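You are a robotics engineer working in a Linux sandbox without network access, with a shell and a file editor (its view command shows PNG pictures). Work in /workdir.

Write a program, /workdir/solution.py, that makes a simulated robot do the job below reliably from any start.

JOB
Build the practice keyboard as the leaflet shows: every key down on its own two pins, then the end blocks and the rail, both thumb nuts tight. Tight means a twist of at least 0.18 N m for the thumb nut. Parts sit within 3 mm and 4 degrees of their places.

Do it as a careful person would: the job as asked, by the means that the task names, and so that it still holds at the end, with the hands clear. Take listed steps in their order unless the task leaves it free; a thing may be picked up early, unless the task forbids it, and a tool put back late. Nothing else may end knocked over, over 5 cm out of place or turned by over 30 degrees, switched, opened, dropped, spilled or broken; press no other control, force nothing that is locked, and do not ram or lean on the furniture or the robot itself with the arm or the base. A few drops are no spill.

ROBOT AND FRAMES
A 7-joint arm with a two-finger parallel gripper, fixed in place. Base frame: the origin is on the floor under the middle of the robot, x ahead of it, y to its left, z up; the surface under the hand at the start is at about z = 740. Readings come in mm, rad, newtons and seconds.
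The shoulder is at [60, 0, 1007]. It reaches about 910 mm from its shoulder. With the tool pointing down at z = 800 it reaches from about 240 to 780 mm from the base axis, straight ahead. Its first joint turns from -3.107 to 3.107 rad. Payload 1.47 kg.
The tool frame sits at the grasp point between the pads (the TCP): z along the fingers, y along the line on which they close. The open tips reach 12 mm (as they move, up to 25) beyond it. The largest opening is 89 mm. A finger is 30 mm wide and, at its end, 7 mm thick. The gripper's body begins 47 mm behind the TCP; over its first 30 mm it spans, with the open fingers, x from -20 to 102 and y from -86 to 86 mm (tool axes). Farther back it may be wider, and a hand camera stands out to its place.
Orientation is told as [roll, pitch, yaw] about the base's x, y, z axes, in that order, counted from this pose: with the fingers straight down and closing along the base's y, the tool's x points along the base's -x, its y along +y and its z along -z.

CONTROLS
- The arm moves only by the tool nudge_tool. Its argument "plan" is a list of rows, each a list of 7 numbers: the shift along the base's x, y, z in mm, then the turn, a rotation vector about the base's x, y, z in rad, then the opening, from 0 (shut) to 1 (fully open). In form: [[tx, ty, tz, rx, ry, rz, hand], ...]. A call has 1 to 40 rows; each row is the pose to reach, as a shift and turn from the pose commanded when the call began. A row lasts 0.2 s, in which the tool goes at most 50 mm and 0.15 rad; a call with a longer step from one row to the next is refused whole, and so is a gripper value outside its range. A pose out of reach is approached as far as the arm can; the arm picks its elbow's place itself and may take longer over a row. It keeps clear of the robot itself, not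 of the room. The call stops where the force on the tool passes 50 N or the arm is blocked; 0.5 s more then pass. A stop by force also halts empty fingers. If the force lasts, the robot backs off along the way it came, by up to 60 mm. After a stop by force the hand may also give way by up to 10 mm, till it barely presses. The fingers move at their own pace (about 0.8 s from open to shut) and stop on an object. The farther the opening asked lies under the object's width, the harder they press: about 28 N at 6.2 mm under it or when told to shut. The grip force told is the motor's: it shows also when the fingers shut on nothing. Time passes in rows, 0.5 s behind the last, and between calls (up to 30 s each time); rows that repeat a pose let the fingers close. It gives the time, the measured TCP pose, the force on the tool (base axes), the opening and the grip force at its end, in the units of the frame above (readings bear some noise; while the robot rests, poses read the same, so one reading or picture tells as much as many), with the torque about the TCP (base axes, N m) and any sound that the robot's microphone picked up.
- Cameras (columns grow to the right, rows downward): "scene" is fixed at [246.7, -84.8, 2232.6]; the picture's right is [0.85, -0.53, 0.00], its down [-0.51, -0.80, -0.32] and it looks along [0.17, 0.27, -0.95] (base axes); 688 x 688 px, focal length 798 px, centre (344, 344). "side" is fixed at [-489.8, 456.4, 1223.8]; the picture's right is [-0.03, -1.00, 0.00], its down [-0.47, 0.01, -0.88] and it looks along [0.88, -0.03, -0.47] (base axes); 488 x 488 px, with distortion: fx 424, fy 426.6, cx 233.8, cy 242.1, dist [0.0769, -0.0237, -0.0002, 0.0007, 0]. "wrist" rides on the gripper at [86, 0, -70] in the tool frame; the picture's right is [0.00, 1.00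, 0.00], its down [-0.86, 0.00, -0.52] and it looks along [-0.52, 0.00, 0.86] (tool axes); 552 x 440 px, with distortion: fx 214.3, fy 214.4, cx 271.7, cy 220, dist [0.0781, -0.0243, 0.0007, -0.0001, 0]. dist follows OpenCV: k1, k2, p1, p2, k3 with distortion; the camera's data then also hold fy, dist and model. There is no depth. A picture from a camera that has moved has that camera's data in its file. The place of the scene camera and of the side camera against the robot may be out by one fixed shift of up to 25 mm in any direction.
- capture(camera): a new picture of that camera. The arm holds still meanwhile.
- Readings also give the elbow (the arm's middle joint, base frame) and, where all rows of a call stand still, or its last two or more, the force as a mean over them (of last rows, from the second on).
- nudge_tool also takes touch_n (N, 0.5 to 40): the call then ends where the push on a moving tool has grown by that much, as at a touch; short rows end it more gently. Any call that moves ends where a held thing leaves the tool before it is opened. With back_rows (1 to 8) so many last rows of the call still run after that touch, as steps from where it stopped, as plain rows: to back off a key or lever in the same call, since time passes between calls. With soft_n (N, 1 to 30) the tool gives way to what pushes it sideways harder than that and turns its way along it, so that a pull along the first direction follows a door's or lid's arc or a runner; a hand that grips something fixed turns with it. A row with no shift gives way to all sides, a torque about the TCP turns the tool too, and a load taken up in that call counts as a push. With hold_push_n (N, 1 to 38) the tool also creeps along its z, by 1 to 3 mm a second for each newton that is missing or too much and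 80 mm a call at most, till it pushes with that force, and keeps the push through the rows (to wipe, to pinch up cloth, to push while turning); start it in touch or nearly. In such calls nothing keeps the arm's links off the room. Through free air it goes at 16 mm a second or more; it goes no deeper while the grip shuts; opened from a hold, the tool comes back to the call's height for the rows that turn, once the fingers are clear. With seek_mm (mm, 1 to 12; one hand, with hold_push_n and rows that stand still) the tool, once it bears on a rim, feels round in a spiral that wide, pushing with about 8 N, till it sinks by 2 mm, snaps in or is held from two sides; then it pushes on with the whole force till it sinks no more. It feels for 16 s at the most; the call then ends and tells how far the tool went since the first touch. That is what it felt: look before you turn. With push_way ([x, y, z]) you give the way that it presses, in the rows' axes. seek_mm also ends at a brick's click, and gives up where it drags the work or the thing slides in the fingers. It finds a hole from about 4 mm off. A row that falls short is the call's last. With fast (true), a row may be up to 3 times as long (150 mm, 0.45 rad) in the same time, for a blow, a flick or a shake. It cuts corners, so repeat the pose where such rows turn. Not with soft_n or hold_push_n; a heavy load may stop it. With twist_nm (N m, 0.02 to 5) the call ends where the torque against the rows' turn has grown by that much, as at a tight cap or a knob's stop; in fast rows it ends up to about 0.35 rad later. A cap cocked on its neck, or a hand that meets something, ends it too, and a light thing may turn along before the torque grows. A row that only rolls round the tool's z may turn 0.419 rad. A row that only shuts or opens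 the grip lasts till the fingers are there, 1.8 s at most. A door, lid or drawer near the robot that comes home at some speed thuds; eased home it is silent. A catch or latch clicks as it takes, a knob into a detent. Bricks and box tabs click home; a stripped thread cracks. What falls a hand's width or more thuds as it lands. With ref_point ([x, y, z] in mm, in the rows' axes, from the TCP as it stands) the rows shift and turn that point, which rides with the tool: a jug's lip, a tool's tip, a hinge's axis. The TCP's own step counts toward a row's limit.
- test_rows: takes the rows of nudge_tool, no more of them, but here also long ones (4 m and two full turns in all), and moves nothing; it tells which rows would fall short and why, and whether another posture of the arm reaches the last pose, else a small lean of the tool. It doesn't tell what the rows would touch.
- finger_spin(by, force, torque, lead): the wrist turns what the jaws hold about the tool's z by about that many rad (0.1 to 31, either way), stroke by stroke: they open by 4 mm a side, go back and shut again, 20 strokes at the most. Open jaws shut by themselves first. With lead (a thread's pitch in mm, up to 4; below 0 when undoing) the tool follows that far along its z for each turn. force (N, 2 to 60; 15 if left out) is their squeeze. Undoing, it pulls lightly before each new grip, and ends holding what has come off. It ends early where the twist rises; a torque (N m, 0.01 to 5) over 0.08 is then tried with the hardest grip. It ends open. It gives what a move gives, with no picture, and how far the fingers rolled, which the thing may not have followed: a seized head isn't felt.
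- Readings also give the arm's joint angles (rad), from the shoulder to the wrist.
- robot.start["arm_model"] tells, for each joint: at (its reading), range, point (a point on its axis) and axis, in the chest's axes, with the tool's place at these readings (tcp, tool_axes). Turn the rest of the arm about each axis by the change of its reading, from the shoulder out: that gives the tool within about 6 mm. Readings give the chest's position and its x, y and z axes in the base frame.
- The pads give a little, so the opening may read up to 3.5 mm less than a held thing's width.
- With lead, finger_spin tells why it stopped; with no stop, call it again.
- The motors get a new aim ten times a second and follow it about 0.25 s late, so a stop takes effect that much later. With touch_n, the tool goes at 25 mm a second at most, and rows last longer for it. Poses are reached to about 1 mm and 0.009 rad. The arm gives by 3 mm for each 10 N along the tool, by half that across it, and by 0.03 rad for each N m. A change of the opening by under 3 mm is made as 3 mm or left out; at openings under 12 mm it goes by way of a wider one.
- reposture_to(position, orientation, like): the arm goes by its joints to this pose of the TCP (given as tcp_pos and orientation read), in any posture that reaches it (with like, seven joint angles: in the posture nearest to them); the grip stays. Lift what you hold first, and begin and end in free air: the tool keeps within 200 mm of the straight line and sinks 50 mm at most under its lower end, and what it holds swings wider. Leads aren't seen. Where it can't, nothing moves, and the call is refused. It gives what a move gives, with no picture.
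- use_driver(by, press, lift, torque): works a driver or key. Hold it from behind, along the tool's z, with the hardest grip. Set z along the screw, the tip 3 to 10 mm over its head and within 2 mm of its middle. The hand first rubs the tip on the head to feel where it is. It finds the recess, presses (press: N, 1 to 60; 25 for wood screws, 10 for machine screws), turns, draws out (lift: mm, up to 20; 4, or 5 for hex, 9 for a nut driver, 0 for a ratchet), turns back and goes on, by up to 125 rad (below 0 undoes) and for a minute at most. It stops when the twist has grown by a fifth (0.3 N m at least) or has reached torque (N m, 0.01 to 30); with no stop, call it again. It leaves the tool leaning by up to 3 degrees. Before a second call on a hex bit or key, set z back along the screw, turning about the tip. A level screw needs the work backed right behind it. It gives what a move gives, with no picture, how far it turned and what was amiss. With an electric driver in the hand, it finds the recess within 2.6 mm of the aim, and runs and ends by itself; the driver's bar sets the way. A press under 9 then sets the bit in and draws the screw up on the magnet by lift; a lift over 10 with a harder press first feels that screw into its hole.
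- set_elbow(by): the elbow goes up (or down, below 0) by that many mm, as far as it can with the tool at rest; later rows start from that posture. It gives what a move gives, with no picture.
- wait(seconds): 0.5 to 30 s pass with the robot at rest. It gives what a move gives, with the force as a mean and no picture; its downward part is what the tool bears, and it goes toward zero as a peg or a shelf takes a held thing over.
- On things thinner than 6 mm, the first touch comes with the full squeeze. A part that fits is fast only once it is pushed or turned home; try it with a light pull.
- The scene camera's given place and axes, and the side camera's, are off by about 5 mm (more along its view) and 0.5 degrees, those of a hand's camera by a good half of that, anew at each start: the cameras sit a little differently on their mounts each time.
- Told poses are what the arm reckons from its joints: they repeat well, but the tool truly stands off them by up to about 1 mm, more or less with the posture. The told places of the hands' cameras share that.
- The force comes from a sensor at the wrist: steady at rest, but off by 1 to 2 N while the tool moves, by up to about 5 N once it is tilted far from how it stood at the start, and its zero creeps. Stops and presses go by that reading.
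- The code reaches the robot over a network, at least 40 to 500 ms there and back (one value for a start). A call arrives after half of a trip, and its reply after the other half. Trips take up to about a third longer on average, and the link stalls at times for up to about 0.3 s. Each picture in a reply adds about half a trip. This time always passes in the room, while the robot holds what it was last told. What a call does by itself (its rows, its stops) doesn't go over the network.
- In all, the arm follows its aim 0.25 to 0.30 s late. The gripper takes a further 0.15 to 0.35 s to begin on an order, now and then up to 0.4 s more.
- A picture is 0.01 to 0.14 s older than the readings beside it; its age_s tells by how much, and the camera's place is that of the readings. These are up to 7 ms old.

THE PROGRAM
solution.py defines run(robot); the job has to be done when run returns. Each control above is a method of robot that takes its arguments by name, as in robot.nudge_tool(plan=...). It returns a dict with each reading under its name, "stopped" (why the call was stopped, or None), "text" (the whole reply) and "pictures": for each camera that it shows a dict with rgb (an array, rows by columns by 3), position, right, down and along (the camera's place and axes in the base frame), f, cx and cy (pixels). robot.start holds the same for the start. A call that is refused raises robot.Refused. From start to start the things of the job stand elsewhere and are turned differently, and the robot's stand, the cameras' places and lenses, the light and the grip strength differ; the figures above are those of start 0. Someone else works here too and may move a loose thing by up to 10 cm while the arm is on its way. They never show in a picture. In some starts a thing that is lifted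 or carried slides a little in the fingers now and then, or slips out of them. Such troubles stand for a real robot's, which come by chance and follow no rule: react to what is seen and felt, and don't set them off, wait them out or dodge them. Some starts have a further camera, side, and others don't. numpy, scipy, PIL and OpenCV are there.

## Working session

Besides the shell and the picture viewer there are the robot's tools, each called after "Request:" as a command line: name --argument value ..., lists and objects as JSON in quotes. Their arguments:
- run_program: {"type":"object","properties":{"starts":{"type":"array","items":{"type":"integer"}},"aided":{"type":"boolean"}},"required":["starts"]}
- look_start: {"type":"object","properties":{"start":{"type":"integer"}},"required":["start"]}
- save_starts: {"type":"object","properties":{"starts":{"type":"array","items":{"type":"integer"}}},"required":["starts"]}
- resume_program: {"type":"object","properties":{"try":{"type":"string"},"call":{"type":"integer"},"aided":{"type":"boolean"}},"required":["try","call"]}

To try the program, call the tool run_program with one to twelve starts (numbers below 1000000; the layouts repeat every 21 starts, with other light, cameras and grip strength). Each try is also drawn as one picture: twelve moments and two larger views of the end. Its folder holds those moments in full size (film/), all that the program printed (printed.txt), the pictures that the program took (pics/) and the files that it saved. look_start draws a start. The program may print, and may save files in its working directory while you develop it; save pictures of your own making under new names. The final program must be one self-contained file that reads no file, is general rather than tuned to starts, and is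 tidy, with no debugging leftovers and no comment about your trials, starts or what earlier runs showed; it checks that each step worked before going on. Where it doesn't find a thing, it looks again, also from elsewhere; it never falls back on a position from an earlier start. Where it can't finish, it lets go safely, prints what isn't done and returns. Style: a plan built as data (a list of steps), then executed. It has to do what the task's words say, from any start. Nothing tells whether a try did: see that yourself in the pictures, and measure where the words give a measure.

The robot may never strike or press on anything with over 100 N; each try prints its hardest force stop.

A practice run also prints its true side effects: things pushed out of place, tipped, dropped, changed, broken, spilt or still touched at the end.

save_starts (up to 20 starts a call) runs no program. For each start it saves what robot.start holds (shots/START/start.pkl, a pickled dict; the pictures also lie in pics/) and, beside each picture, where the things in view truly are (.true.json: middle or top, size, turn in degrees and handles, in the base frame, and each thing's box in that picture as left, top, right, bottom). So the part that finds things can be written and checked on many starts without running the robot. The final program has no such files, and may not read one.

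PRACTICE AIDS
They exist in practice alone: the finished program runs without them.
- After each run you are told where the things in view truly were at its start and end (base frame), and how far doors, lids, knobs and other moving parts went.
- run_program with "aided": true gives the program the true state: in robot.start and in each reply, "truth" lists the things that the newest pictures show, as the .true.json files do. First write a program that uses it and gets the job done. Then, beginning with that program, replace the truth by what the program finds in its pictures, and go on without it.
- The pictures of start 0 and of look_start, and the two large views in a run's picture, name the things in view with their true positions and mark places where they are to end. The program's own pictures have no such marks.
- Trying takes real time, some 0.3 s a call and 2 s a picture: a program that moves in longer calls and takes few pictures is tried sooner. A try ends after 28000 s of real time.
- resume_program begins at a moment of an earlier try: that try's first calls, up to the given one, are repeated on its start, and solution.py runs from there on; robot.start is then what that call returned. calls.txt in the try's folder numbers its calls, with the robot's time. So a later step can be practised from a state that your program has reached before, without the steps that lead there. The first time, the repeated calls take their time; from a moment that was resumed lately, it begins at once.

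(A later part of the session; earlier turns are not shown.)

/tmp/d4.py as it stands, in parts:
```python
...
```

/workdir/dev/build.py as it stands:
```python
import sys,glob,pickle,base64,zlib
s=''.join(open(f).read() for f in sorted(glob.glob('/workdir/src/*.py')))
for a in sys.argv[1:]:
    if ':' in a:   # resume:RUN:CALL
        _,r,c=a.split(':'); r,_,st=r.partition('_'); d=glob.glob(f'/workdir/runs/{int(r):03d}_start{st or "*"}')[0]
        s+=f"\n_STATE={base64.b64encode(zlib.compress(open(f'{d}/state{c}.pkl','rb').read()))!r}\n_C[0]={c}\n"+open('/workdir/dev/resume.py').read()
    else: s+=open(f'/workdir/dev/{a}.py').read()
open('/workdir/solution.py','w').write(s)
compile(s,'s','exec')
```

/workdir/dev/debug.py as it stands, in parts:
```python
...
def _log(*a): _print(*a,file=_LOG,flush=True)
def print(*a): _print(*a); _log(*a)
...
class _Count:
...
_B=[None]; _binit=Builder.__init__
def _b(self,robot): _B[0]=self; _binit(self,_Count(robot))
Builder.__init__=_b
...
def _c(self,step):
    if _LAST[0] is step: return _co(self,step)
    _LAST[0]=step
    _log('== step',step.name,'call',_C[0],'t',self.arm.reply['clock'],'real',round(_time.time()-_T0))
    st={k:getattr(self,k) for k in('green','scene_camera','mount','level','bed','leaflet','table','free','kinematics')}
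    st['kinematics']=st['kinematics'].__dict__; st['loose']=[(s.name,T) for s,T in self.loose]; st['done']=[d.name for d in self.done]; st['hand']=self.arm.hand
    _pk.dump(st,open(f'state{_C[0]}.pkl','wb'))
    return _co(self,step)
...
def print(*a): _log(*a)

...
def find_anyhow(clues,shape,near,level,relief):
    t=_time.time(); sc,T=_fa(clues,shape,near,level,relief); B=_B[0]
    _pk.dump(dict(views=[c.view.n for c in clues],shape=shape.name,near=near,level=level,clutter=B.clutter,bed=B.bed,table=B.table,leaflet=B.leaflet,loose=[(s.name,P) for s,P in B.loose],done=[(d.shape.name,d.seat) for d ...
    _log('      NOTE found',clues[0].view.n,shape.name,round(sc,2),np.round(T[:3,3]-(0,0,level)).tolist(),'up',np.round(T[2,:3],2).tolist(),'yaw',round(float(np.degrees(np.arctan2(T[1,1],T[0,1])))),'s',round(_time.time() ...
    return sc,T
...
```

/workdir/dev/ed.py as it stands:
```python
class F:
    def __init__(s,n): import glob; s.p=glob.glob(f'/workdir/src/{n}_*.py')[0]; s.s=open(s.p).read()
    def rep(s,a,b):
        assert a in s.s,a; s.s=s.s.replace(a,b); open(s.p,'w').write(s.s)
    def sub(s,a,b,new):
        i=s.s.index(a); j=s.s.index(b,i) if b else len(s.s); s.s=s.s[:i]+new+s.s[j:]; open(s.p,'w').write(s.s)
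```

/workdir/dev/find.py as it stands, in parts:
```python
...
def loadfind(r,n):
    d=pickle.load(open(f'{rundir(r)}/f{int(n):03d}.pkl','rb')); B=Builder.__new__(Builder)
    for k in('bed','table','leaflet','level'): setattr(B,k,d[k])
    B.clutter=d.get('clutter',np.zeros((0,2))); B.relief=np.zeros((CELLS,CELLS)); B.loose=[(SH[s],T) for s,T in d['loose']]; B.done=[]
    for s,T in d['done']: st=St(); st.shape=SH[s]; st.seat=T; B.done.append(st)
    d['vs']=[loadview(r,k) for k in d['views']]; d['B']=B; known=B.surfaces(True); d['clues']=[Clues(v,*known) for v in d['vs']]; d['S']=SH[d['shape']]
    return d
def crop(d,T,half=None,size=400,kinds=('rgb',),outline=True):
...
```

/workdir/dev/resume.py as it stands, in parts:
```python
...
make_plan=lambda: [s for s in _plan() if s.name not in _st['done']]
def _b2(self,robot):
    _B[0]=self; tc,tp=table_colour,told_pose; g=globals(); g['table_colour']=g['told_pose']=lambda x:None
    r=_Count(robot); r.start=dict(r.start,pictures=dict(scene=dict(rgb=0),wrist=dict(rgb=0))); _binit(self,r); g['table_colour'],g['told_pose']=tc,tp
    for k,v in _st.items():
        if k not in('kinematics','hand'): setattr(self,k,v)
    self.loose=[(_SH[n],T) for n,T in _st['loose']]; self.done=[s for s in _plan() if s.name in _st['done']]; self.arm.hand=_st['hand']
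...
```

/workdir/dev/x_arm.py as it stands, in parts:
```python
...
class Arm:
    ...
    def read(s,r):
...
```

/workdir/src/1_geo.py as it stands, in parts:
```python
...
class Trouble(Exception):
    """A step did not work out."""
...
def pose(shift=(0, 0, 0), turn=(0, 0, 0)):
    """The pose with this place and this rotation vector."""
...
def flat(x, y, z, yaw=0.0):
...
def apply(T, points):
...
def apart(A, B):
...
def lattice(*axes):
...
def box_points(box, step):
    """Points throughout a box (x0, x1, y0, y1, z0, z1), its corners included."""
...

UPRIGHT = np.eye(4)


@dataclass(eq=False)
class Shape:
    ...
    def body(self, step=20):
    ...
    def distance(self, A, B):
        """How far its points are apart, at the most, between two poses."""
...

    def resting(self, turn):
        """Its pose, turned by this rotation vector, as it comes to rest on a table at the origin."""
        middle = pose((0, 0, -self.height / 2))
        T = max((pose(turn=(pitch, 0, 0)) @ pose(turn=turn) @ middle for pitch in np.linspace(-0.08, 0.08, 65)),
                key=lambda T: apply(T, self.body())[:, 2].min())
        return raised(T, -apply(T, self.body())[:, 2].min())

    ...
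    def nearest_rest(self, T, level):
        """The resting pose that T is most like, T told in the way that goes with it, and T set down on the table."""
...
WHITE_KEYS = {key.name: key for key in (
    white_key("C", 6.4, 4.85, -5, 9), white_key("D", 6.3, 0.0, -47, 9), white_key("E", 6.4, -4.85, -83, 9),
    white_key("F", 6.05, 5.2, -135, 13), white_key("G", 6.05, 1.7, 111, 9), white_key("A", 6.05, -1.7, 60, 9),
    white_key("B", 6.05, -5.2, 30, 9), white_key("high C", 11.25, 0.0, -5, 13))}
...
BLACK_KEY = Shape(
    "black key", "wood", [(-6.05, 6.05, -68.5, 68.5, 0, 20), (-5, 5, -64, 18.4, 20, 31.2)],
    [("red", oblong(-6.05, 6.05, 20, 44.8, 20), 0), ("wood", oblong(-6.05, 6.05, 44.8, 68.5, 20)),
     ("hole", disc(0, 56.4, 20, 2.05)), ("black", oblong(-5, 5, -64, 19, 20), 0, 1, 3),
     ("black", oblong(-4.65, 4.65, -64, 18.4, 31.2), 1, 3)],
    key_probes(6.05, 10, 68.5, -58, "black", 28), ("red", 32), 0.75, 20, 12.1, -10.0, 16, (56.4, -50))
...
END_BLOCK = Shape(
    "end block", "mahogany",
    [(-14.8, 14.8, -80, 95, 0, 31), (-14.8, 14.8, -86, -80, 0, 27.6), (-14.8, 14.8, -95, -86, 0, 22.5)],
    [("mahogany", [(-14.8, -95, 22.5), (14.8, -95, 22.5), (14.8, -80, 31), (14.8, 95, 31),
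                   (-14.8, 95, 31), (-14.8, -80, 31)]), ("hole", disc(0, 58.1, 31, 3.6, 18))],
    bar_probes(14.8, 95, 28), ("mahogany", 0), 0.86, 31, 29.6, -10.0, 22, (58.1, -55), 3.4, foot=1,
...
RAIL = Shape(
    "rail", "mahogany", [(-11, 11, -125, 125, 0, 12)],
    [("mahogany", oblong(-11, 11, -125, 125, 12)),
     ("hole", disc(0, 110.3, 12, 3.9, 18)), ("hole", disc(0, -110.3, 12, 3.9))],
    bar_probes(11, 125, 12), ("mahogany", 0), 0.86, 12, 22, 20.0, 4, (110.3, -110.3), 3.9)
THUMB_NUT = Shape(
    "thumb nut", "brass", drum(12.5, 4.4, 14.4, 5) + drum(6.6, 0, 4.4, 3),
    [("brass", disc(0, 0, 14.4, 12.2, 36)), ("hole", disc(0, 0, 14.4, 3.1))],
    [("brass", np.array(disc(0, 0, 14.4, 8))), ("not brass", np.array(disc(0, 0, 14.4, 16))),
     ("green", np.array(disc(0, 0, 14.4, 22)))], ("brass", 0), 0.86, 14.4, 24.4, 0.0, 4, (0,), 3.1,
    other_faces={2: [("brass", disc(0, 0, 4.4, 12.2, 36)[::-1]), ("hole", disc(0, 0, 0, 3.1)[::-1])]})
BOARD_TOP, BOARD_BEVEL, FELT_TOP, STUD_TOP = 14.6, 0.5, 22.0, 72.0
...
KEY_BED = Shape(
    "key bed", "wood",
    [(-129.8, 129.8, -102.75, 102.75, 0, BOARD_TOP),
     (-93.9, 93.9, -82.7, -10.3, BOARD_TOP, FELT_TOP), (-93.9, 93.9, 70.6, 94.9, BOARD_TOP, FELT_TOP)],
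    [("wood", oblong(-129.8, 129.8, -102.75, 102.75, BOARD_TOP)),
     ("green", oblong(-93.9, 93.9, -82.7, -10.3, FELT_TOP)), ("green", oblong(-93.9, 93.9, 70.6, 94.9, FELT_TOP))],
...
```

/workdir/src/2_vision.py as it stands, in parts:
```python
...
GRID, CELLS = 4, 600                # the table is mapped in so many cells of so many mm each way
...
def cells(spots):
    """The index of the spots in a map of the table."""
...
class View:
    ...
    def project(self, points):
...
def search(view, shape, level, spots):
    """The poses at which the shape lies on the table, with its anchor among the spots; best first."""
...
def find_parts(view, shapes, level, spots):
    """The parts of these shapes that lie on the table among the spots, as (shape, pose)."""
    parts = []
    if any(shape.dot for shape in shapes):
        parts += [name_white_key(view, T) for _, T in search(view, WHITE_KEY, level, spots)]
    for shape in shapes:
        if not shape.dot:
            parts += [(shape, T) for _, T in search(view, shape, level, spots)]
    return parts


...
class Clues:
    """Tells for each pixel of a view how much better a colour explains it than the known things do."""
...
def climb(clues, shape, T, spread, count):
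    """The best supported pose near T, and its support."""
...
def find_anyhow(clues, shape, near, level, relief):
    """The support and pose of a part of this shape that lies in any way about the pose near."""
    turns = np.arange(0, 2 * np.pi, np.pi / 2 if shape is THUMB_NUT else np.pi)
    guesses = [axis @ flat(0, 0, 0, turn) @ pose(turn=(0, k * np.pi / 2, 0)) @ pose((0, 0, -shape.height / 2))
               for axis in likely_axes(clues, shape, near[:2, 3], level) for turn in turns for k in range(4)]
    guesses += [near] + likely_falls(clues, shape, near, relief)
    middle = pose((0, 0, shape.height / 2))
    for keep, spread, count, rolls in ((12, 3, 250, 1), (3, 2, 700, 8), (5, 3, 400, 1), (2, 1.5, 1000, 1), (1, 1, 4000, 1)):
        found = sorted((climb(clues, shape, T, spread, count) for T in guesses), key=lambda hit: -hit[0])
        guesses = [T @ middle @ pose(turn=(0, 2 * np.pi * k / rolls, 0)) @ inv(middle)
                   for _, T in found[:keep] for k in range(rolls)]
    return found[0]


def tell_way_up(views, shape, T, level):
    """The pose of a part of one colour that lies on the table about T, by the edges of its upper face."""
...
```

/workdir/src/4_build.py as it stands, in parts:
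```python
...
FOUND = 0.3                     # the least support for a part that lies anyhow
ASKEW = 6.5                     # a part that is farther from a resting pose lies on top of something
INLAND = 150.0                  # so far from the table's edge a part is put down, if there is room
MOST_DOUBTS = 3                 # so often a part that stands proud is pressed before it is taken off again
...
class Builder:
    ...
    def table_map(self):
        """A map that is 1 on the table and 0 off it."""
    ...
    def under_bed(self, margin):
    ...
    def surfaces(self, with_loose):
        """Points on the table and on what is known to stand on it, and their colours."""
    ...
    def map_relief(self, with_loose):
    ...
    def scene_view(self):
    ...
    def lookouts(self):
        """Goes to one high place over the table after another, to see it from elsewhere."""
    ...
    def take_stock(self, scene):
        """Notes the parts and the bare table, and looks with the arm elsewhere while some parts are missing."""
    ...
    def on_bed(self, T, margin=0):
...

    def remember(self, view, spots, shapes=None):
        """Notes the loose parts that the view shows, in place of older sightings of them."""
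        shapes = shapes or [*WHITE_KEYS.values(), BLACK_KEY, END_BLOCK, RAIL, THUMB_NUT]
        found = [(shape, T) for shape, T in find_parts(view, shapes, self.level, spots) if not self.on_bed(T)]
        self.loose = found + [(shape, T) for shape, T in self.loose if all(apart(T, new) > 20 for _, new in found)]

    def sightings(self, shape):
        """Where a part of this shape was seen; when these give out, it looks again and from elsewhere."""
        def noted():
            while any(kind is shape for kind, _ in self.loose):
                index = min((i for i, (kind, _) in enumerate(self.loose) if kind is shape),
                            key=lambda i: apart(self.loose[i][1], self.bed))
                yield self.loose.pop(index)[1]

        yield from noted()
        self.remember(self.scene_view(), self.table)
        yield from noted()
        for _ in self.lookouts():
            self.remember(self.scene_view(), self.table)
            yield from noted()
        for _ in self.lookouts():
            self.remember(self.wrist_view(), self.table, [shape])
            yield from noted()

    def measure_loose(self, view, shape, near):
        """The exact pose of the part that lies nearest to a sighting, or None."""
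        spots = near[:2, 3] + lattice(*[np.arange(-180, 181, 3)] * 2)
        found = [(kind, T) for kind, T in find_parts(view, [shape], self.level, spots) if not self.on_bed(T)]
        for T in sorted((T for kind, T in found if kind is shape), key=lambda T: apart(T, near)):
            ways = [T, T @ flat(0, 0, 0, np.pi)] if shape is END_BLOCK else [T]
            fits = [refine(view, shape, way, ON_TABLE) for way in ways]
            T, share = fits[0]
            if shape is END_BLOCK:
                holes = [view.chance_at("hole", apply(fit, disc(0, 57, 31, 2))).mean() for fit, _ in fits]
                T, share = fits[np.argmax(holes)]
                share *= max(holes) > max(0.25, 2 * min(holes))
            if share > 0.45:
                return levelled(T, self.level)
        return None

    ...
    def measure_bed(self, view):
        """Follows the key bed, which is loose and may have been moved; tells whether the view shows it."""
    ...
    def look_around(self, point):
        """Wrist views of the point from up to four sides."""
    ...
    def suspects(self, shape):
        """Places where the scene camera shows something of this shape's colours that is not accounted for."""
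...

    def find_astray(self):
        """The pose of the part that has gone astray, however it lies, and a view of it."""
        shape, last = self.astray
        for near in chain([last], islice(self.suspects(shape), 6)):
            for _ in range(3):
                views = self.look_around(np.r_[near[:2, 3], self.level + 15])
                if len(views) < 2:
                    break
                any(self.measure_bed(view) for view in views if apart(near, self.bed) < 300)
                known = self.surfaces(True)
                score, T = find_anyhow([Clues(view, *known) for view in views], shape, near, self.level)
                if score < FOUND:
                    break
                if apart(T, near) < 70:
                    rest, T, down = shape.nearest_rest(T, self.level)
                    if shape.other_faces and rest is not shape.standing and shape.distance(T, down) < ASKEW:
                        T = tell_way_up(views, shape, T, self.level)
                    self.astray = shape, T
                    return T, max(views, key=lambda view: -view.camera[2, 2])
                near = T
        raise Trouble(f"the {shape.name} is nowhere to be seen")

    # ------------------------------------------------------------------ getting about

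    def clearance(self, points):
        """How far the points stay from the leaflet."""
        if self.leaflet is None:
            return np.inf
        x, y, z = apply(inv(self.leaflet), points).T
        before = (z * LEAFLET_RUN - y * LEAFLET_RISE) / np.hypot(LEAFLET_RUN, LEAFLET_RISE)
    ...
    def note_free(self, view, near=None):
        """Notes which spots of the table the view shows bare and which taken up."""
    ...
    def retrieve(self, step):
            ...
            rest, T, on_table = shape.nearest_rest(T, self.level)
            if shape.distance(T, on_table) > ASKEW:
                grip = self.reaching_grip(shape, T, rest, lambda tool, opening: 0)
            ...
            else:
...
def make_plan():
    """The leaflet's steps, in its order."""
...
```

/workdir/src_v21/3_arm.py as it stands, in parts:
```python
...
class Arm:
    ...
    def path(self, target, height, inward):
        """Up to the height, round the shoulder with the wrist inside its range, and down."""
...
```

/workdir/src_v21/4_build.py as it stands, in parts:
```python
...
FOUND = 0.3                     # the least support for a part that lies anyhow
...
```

```bash
cd /workdir && python3 - <<'E'
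import sys; sys.path.insert(0,'dev')
from ed import F
f=F(4)
f.sub("    def take_stock(self, scene):","    def spot_bed",'''    def take_stock(self, scene):
        """Notes the parts and the bare table; while parts are missing, with the arm in other places too."""
        places = islice(self.lookouts(), 4)
        while True:
            self.remember(scene, self.table)
            self.note_free(scene)
            if len(self.loose) >= len(self.plan) or next(places, "none left"):
                return
            scene = self.scene_view()

''')
f.rep("np.c_[self.table, np.full(len(self.table), self.level + 10)]","on_level(self.table, self.level + 10)")
f.rep("points = np.c_[spots, np.full(len(spots), self.level)]","points = on_level(spots, self.level)")
f.rep("spots = np.c_[T[:2, 3] + lattice(*[np.arange(-300, 301, 4)] * 2), np.full(151 ** 2, self.level)]","spots = on_level(T[:2, 3] + lattice(*[np.arange(-300, 301, 4)] * 2), self.level)")
f.rep("""points[shown]) > 0.5
""","""points[shown]) > 0.5
        self.ever_free |= self.free
""")
f.rep("""        free[cells(apply(self.bed, box_points((-135, 135, -108, 108, 0, 0), 2))[:, :2])] = False
""","""        free[self.under_bed(5)] = False
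""")
f.rep("""        return cells(apply(self.bed, box_points(grown(KEY_BED.boxes, margin)[0][:4].tolist() + [0, 0], 2))[:, :2])
""","""        x, y = np.add(BED_HALF, margin)
        return cells(apply(self.bed, box_points((-x, x, -y, y, 0, 0), 2))[:, :2])
""")
f.rep("""    def on_bed(self, T, margin=0):
        x, y, _ = np.abs(apply(inv(self.bed), T[:3, 3]))
        return x < 130 + margin and y < 103 + margin
""","""    def on_bed(self, T, margin=0):
        return (np.abs(apply(inv(self.bed), T[:3, 3])[:2]) < np.add(BED_HALF, margin)).all()
""")
f.rep("""            clues = Clues(self.scene_view(), *self.surfaces(True))
""","""            scene = self.scene_view()
            self.note_free(scene)
            clues = Clues(scene, *self.surfaces(True))
""")
f.rep("""                known = self.surfaces(True)
                score, T = find_anyhow([Clues(view, *known) for view in views], shape, near, self.level)
""","""                for view in views:
                    self.note_free(view)
                self.map_relief(True)
                known = self.surfaces(True)
                score, T = find_anyhow([Clues(view, *known) for view in views], shape, near, self.level, self.relief)
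""")
f.rep("""        order = np.argsort(750 * np.maximum(1 - room / wanted, 0) + 70 * np.abs(twist - easiest)
""","""        inland = cv2.distanceTransform(self.table_map(), cv2.DIST_L2, 5)[cells(places[:, :2])] * GRID
        order = np.argsort(750 * np.maximum(1 - room / wanted, 0) + 3 * np.maximum(INLAND - inland, 0)
                           + 70 * np.abs(twist - easiest)
""")
f.rep("plan, builder = make_plan(), Builder(robot)","plan = make_plan()\n    builder = Builder(robot, plan)")
g=F(1)
g.rep("""def grown(boxes""","""def on_level(spots, z):
    return np.c_[spots, np.full(len(spots), z)]


def grown(boxes""")
g.rep("BOARD_TOP, BOARD_BEVEL,","BED_HALF = (129.8, 102.75)\nBOARD_TOP, BOARD_BEVEL,")
v=F(2)
v.rep("np.c_[spots, np.full(len(spots), level + shape.height)]","on_level(spots, level + shape.height)")
v.rep("view.project(np.c_[spots, np.full(len(spots), level)])","view.project(on_level(spots, level))")
E
awk '/== step key G/{f=1} f' runs/022_start4/log.txt | grep -v "   fit \|travel\|view \|reposture" | cut -c1-150 | head -30
```

```text
== step key G call 386 t 854.4 real 727
      NOTE let fall at [-30.0, -4.0, 135.0] yaw 7
      TROUBLE ('test',) 885.3 call 403
key G: test
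      NOTE found 127 G 1.52 [524.0, 518.0, -1.0] up [-0.01, 0.0, 1.0] yaw -44 s 8
      NOTE found 131 G 2.09 [525.0, 521.0, -3.0] up [-0.05, -0.04, 1.0] yaw -42 s 8
      NOTE take for rest [0] [0.83, 696.97, 769.09, 1.57, 0.05, -0.04] 12.1
      TROUBLE ('the grip is 22 mm wide instead of 12',) 948.6 call 426
key G: the grip is 22 mm wide instead of 12
      NOTE found 135 G 2.09 [527.0, 522.0, -3.0] up [-0.05, -0.04, 1.0] yaw -42 s 8
      NOTE take for rest [0] [0.83, 698.44, 769.08, 1.57, 0.05, -0.04] 12.1
      TROUBLE ('the grip is 22 mm wide instead of 12',) 992.2 call 439
key G: the grip is 22 mm wide instead of 12
      NOTE found 139 G 2.09 [527.0, 524.0, -3.0] up [-0.06, -0.04, 1.0] yaw -43 s 8
      NOTE take for rest [0] [0.83, 700.02, 769.19, 1.58, 0.06, -0.04] 12.1
      TROUBLE ('the grip is 22 mm wide instead of 12',) 1035.1 call 452
key G: the grip is 22 mm wide instead of 12
      NOTE found 143 G 2.11 [529.0, 525.0, -3.0] up [-0.06, -0.03, 1.0] yaw -43 s 7
      NOTE take for rest [0] [0.83, 702.13, 769.1, 1.58, 0.06, -0.03] 12.1
      TROUBLE ('the grip is 22 mm wide instead of 12',) 1077.0 call 465
key G: the grip is 22 mm wide instead of 12
      NOTE found 147 G 2.1 [530.0, 527.0, -4.0] up [-0.06, -0.04, 1.0] yaw -43 s 7
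      NOTE take for rest [0] [0.83, 703.91, 769.17, 1.59, 0.06, -0.04] 12.1
      TROUBLE ('the grip is 22 mm wide instead of 12',) 1119.5 call 478
key G: the grip is 22 mm wide instead of 12
      NOTE found 151 G 2.1 [532.0, 528.0, -3.0] up [-0.06, -0.04, 1.0] yaw -43 s 9
      NOTE take for rest [0] [0.83, 706.31, 769.15, 1.59, 0.06, -0.04] 12.1
      TROUBLE ('the grip is 22 mm wide instead of 12',) 1160.6 call 491
key G: the grip is 22 mm wide instead of 12
      NOTE found 155 G 2.09 [533.0, 530.0, -4.0] up [-0.05, -0.03, 1.0] yaw -44 s 7
```

```bash
cd /workdir && python3 - <<'E'
import sys; sys.path.insert(0,'dev')
from ed import F
f=F(4); g=F(1); v=F(2)
f.rep("ASKEW = 6.5                     # a part that is farther from a resting pose lies on top of something\n","")
g.rep("""UPRIGHT = np.eye(4)
""","""UPRIGHT = np.eye(4)
ASKEW = 6.5                     # a part that is raised farther from a resting pose lies on top of something
""")
g.rep("""    def resting(self, turn):""","""    def propped(self, T, down):
        \"\"\"Whether at T it lies on top of something, if down is the like pose on the bare table.\"\"\"
        offsets = apply(T, self.body()) - apply(down, self.body())
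        return norm(offsets[offsets[:, 2] > 0], axis=1).max(initial=0) > ASKEW

    def resting(self, turn):""")
f.rep("shape.distance(T, down) < ASKEW","not shape.propped(T, down)")
f.rep("shape.distance(T, on_table) > ASKEW","shape.propped(T, on_table)")
g.rep("BED_HALF = (129.8","KINDS = [*WHITE_KEYS.values(), BLACK_KEY, END_BLOCK, RAIL, THUMB_NUT]\n\nBED_HALF = (129.8")
f.sub("    def remember(self","    def sightings",'''    def remember(self, view, spots, kinds=KINDS):
        """Notes the loose parts of these kinds that the view shows, in place of older sightings of them."""
        found = [(shape, T) for shape, T in find_parts(view, kinds, self.level, spots) if not self.on_bed(T)]
        self.loose = found + [(shape, T) for shape, T in self.loose if all(apart(T, new) > 20 for _, new in found)]

''')
f.rep("""        found = [(kind, T) for kind, T in find_parts(view, [shape], self.level, spots) if not self.on_bed(T)]
        for T in sorted((T for kind, T in found if kind is shape), key=lambda T: apart(T, near)):
""","""        found = [T for _, T in find_parts(view, [shape], self.level, spots) if not self.on_bed(T)]
        for T in sorted(found, key=lambda T: apart(T, near)):
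""")
v.rep("""            parts += [(shape, T) for _, T in search(view, shape, level, spots)]
    return parts
""","""            parts += [(shape, T) for _, T in search(view, shape, level, spots)]
    return [(shape, T) for shape, T in parts if shape in shapes]
""")
f.sub("    def find_astray(self):","    # ------------------------------------------------------------------ getting about",'''    def account_for(self, views, shape, near):
        """Brings up to date what else the views show about the place near; gives their clues to the rest."""
        if apart(near, self.bed) < 300:
            any(self.measure_bed(view) for view in views)
        spots = self.table[norm(self.table - near[:2, 3], axis=1) < 230]
        for view in views[::2]:
            self.remember(view, spots, [kind for kind in KINDS if kind is not shape])
        for view in views:
            self.note_free(view)
        self.map_relief(True)
        known = self.surfaces(True)
        return [Clues(view, *known) for view in views]

    def find_astray(self):
        """The pose of the part that has gone astray, however it lies, and a view of it."""
        shape, last = self.astray
        for near in chain([last], islice(self.suspects(shape), 6)):
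            for _ in range(3):
                views = self.look_around(np.r_[near[:2, 3], self.level + 15])
                if len(views) < 2:
                    break
                score, T = find_anyhow(self.account_for(views, shape, near), shape, near, self.level, self.relief)
                if score < FOUND:
                    break
                if apart(T, near) < 70:
                    rest, T, down = shape.nearest_rest(T, self.level)
                    if shape.other_faces and rest is not shape.standing and not shape.propped(T, down):
                        T = tell_way_up(views, shape, T, self.level)
                    self.astray = shape, T
                    return T, max(views, key=lambda view: -view.camera[2, 2])
                near = T
        self.astray = None
        raise Trouble(f"the {shape.name} is nowhere to be seen")

''')
v.sub("    middle = pose((0, 0, shape.height / 2))\n    for keep, spread, count, rolls","    return found[0]",'''    middle = pose((0, 0, shape.height / 2))
    others = [middle @ flat(0, 0, 0, turn) @ pose(turn=(0, k * np.pi / 4, 0)) @ inv(middle)
              for turn in (0, np.pi) for k in range(8)]
    for keep, spread, count, ways in ((12, 3, 250, 1), (3, 2, 700, 16), (8, 3, 400, 1), (2, 1.5, 1000, 1), (1, 1, 4000, 1)):
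        found = sorted((climb(clues, shape, T, spread, count) for T in guesses), key=lambda hit: -hit[0])
        guesses = [T @ other for _, T in found[:keep] for other in others[:ways]]
''')
import re
s=open('dev/debug.py').read()
s=s.replace("def _b(self,robot): _B[0]=self; _binit(self,_Count(robot))","def _b(self,robot,plan): _B[0]=self; _binit(self,_Count(robot),plan)").replace("clutter=B.clutter","ever_free=B.ever_free").replace("'table','free',","'table','free','ever_free',")
s+='''
_ts=Builder.take_stock
def _ts2(self,scene):
    _ts(self,scene); n=[s.name for s,_ in self.loose]
    _log('      '+('stock' if len(n)==18 and len(set(n))==12 else 'NOTE stock '+' '.join(sorted(x[:6] for x in n))),len(n))
Builder.take_stock=_ts2
'''
open('dev/debug.py','w').write(s)
s=open('dev/resume.py').read().replace("def _b2(self,robot):","def _b2(self,robot,plan):").replace("_binit(self,r)","_binit(self,r,plan)"); open('dev/resume.py','w').write(s)
s=open('dev/find.py').read().replace("B.clutter=d.get('clutter',np.zeros((0,2)));","B.ever_free=d.get('ever_free',np.ones((CELLS,CELLS),bool));"); open('dev/find.py','w').write(s)
E
python3 dev/build.py debug && head -20 dev/show.py | cut -c1-200; (python3 /tmp/d4.py '021_*' > /tmp/a.txt & python3 /tmp/d4.py '022_*' > /tmp/b.txt; wait); cat /tmp/a.txt /tmp/b.txt
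```

```text
import sys,pickle,glob; sys.path.insert(0,'/workdir/dev')
exec(''.join(open(f).read() for f in sorted(glob.glob('/workdir/src/*.py'))))
from mont import mont
SH={s.name:s for s in [*WHITE_KEYS.values(),BLACK_KEY,END_BLOCK,RAIL,THUMB_NUT,KEY_BED]}
def rundir(r): r,_,s=str(r).partition('_'); return glob.glob(f'/workdir/runs/{int(r):03d}_start{s or "*"}')[0]
def loadview(r,n):
    d=pickle.load(open(f'{rundir(r)}/v{int(n):03d}.pkl','rb')); d['pic']['rgb']=cv2.imdecode(d['pic']['jpg'],1)
    v=View(d['pic'],d['camera'],d['green'],d['tool']); v.solids=d['solids'] or ([(d['tool'],hand_boxes(d['opening']))] if d['tool'] is not None else []); v.fits=d['fits']; v.bed=d['bed']; v.level=d['l
def draw(v,fits=None,s=1.5):
    im=cv2.resize(v.image.astype(np.uint8)[:,:,::-1],None,fx=s,fy=s,interpolation=cv2.INTER_CUBIC)
    for who,name,T,share in ({(f[0],f[1]):f for f in sorted(v.fits,key=lambda f:f[3])}.values() if fits is None else fits):
        if name not in SH: continue
        sh=SH[name]; keep=v.solids; v.solids=keep[:1] if sh is not KEY_BED else keep
        P,uv,n,c=trace(v,sh,T,2.5); v.solids=keep; e=np.abs(((v.project(apply(T,P))-uv)*n).sum(1))
        for p,k in zip(v.project(apply(T,P)),e): cv2.circle(im,tuple(np.round(((p+.5)*s-.5)*8).astype(int)),6,(255,255,0) if k<.8 else (255,0,255),-1,cv2.LINE_AA,3)
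    return im
if __name__=='__main__':
    r=sys.argv[1]; ns=sys.argv[2:]; mont([draw(loadview(r,n),s=1.5 if len(ns)<5 else 1.1) for n in ns],'/workdir/pics/m.png',2 if len(ns)<5 else 3)
def rect(v,T,x0,x1,y0,y1,z,s=10,gain=1,gamma=1):
    xs,ys=np.meshgrid(np.arange(x0,x1,1/s)+.5/s,np.arange(y1,y0,-1/s)-.5/s)
21_1 68 black 2.09 -> 1.96 | 21_1 75 black 2.28 -> 2.17 | 21_1 85 black 1.09 -> 1.07 | 21_13 33 F 1.98 -> 1.88 | 21_13 100 black 1.81 -> 1.73 | 21_13 107 black 2.09 -> 2.07 | 21_13 114 black 2.28 -> 2.24 | 21_13 124 black 1.14 -> 1.15 | 21_13 134 black 0.83 -> 0.41 | 21_13 138 black 1.39 -> 1.42 | 21_6 12 C 2.11 -> 1.95 | 21_6 60 B 2.13 -> 1.69 [ 60. 708. 749.] [ 1.    0.02 -0.03] off 192 | 21_6 67 B 2.41 -> 2.3 | 21_6 71 B 2.29 -> 1.97 | 21_6 75 B 2.39 -> 2.12 | 21_6 80 B 2.19 -> 1.87 | 21_6 180 rail 2.55 -> 2.33 | 12
22_4 16 C 1.63 -> 1.72 | 22_4 23 C 1.67 -> 1.48 | 22_4 33 C 2.15 -> 1.94 | 22_4 56 E 0.27 -> 0.67 [365. 445. 787.] [-0.87  0.    0.49] off 32 | 22_4 70 E 0.27 -> 0.7 [366. 445. 787.] [-0.87  0.    0.49] off 32 | 22_4 84 E 0.41 -> 0.7 | 22_4 91 E 2.14 -> 1.88 | 22_4 101 E 2.15 -> 1.92 | 22_4 127 G 1.52 -> 0.92 [379. 425. 784.] [0.04 0.03 1.  ] off 281 | 22_8 19 C 0.83 -> 0.97 | 22_8 24 C 0.91 -> 1.03 | 22_8 31 C 2.37 -> 2.3 | 22_8 58 E 0.44 -> 0.71 [512. 148. 782.] [-0.96  0.11  0.24] off 15 | 22_8 65 E 2.11 -> 2.03 | 22_8 88 G 0.71 -> 1.02 | 22_8 95 G 2.55 -> 2.51 | 22_9 14 C 0.75 -> 0.92 | 22_9 21 C 2.45 -> 2.21 | 22_9 31 C 2.21 -> 1.98 | 22_9 37 C 2.24 -> 1.96 | 22_9 65 E 0.55 -> 0.76 | 22_9 72 E 2.39 -> 2.1 | 22_9 82 E 2.09 -> 1.91 | 22_9 88 E 2.2 -> 1.93 | 22_9 95 E 2.4 -> 2.12 | 22_9 101 E 0.0 -> 0.0 [451. 120. 823.] [0.87 0.43 0.25] off 85 | 16
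```

```bash
cd /workdir && cat > /tmp/d5.py <<'E'
import sys,time; sys.path.insert(0,'/workdir/dev')
from find import *
d=loadfind(sys.argv[1],sys.argv[2]); B=d['B']; B.map_relief(True); S=d['S']; clues=d['clues']
print('near',d['near'][:3,3].round(),'old',d['T'][:3,3].round(),d['T'][2,:3].round(2),'support of old',climb(clues,S,d['T'],1,4000)[0])
sc,T=find_anyhow(clues,S,d['near'],d['level'],B.relief); print(sc,T[:3,3].round(),T[2,:3].round(2))
ims=crop(d,d['T'])+crop(d,T); cv2.imwrite('/workdir/pics/m.png',np.vstack([np.hstack(ims[:len(clues)]),np.hstack(ims[len(clues):])]))
E
python3 /tmp/d5.py 21_6 60
```

```text
near [ 73. 699. 740.] old [ 59. 707. 748.] [-1.    0.   -0.03] support of old 1.7826385200023651
1.6911115944385529 [ 60. 708. 749.] [ 1.    0.02 -0.03]
```

View /workdir/pics/m.png

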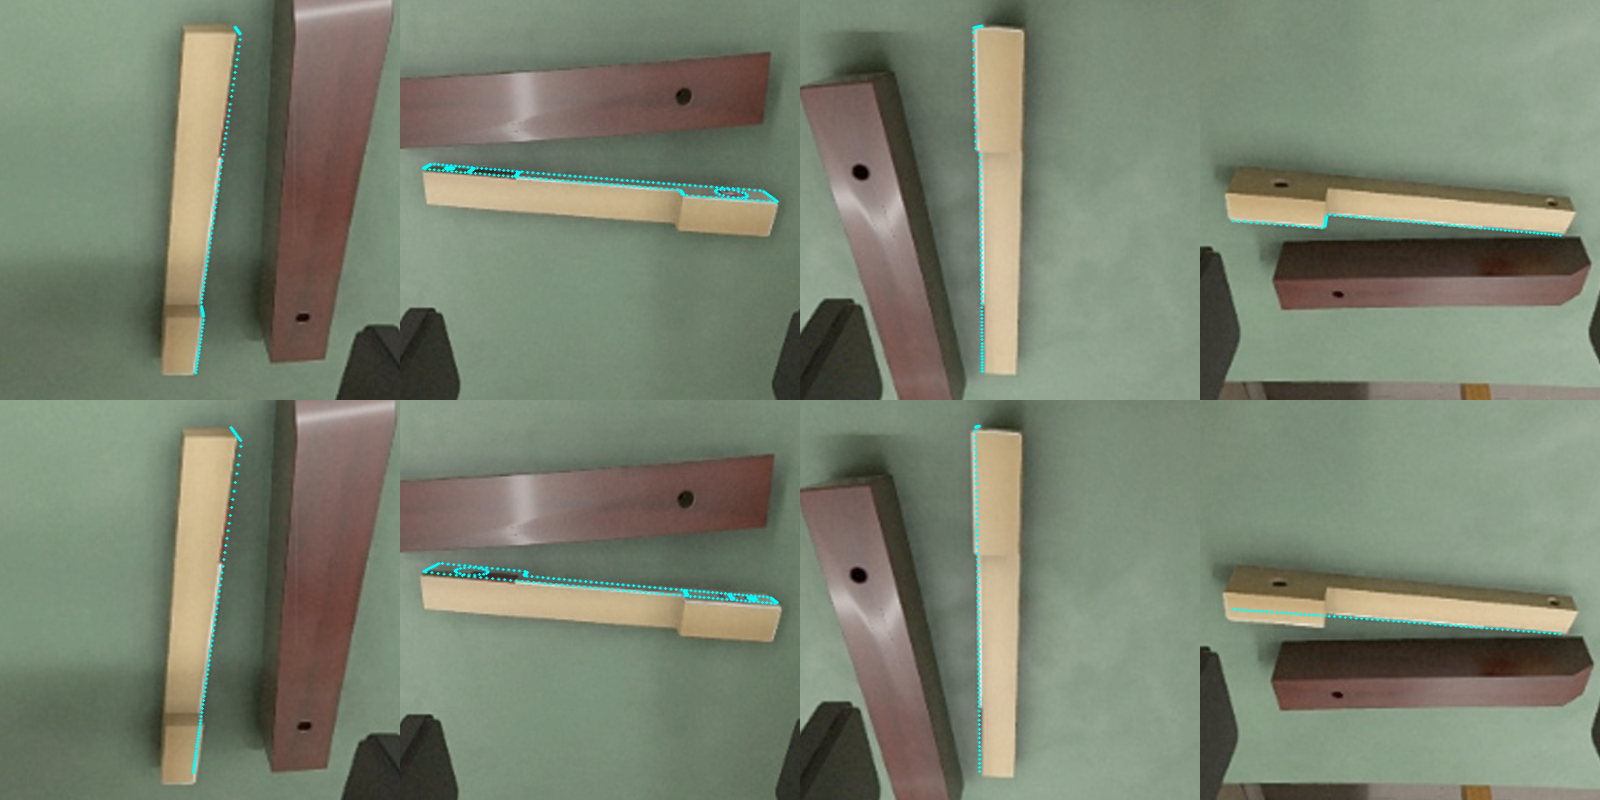

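```bash
cd /workdir && python3 - <<'E'
import sys; sys.path.insert(0,'dev')
from ed import F
v=F(2)
v.sub("    for keep, spread, count, ways in","    return found[0]",'''    for spread, count, keep, ways in ((3, 250, 12, 1), (2, 700, 2, 16), (3, 500, 8, 1), (1.5, 1000, 3, 1), (1, 4000, 1, 1)):
        found = sorted((climb(clues, shape, T, spread, count) for T in guesses), key=lambda hit: -hit[0])
        distinct = []
        for _, T in found:
            if len(distinct) < keep and all(shape.distance(T, other) > 5 for other in distinct):
                distinct.append(T)
        guesses = [T @ other for T in distinct for other in others[:ways]]
''')
E
(python3 /tmp/d4.py '021_*' > /tmp/a.txt & python3 /tmp/d4.py '022_*' > /tmp/b.txt; wait); cat /tmp/a.txt /tmp/b.txt
```

```text
21_1 68 black 2.09 -> 1.96 | 21_1 75 black 2.28 -> 2.16 | 21_1 85 black 1.09 -> 1.06 | 21_13 33 F 1.98 -> 1.87 | 21_13 100 black 1.81 -> 1.93 [ 531. -497.  750.] [-0.99 -0.   -0.15] off 138 | 21_13 107 black 2.09 -> 2.07 | 21_13 114 black 2.28 -> 2.24 | 21_13 124 black 1.14 -> 1.14 | 21_13 134 black 0.83 -> 0.41 | 21_13 138 black 1.39 -> 1.42 | 21_6 12 C 2.11 -> 1.95 | 21_6 60 B 2.13 -> 1.78 | 21_6 67 B 2.41 -> 2.3 | 21_6 71 B 2.29 -> 1.98 | 21_6 75 B 2.39 -> 2.12 | 21_6 80 B 2.19 -> 1.87 | 21_6 180 rail 2.55 -> 2.32 | 13
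22_4 16 C 1.63 -> 1.72 | 22_4 23 C 1.67 -> 1.48 | 22_4 33 C 2.15 -> 1.94 | 22_4 56 E 0.27 -> 0.66 [365. 445. 787.] [-0.87  0.    0.49] off 32 | 22_4 70 E 0.27 -> 0.69 [366. 444. 787.] [-0.87 -0.    0.49] off 32 | 22_4 84 E 0.41 -> 0.69 | 22_4 91 E 2.14 -> 1.88 | 22_4 101 E 2.15 -> 1.92 | 22_4 127 G 1.52 -> 0.91 [380. 425. 785.] [0.05 0.03 1.  ] off 281 | 22_8 19 C 0.83 -> 0.96 | 22_8 24 C 0.91 -> 1.03 | 22_8 31 C 2.37 -> 2.3 | 22_8 58 E 0.44 -> 0.71 [512. 148. 782.] [-0.96  0.11  0.24] off 15 | 22_8 65 E 2.11 -> 2.03 | 22_8 88 G 0.71 -> 1.02 | 22_8 95 G 2.55 -> 2.51 | 22_9 14 C 0.75 -> 0.92 | 22_9 21 C 2.45 -> 2.21 | 22_9 31 C 2.21 -> 1.98 | 22_9 37 C 2.24 -> 1.96 | 22_9 65 E 0.55 -> 0.76 | 22_9 72 E 2.39 -> 2.1 | 22_9 82 E 2.09 -> 1.91 | 22_9 88 E 2.2 -> 1.93 | 22_9 95 E 2.4 -> 2.12 | 22_9 101 E 0.0 -> 0.0 [452. 120. 824.] [0.87 0.43 0.25] off 86 | 14
```

```bash
cd /workdir && python3 dev/build.py debug && rm -rf src_v23 && cp -r src src_v23
```

```text
(no output)
```

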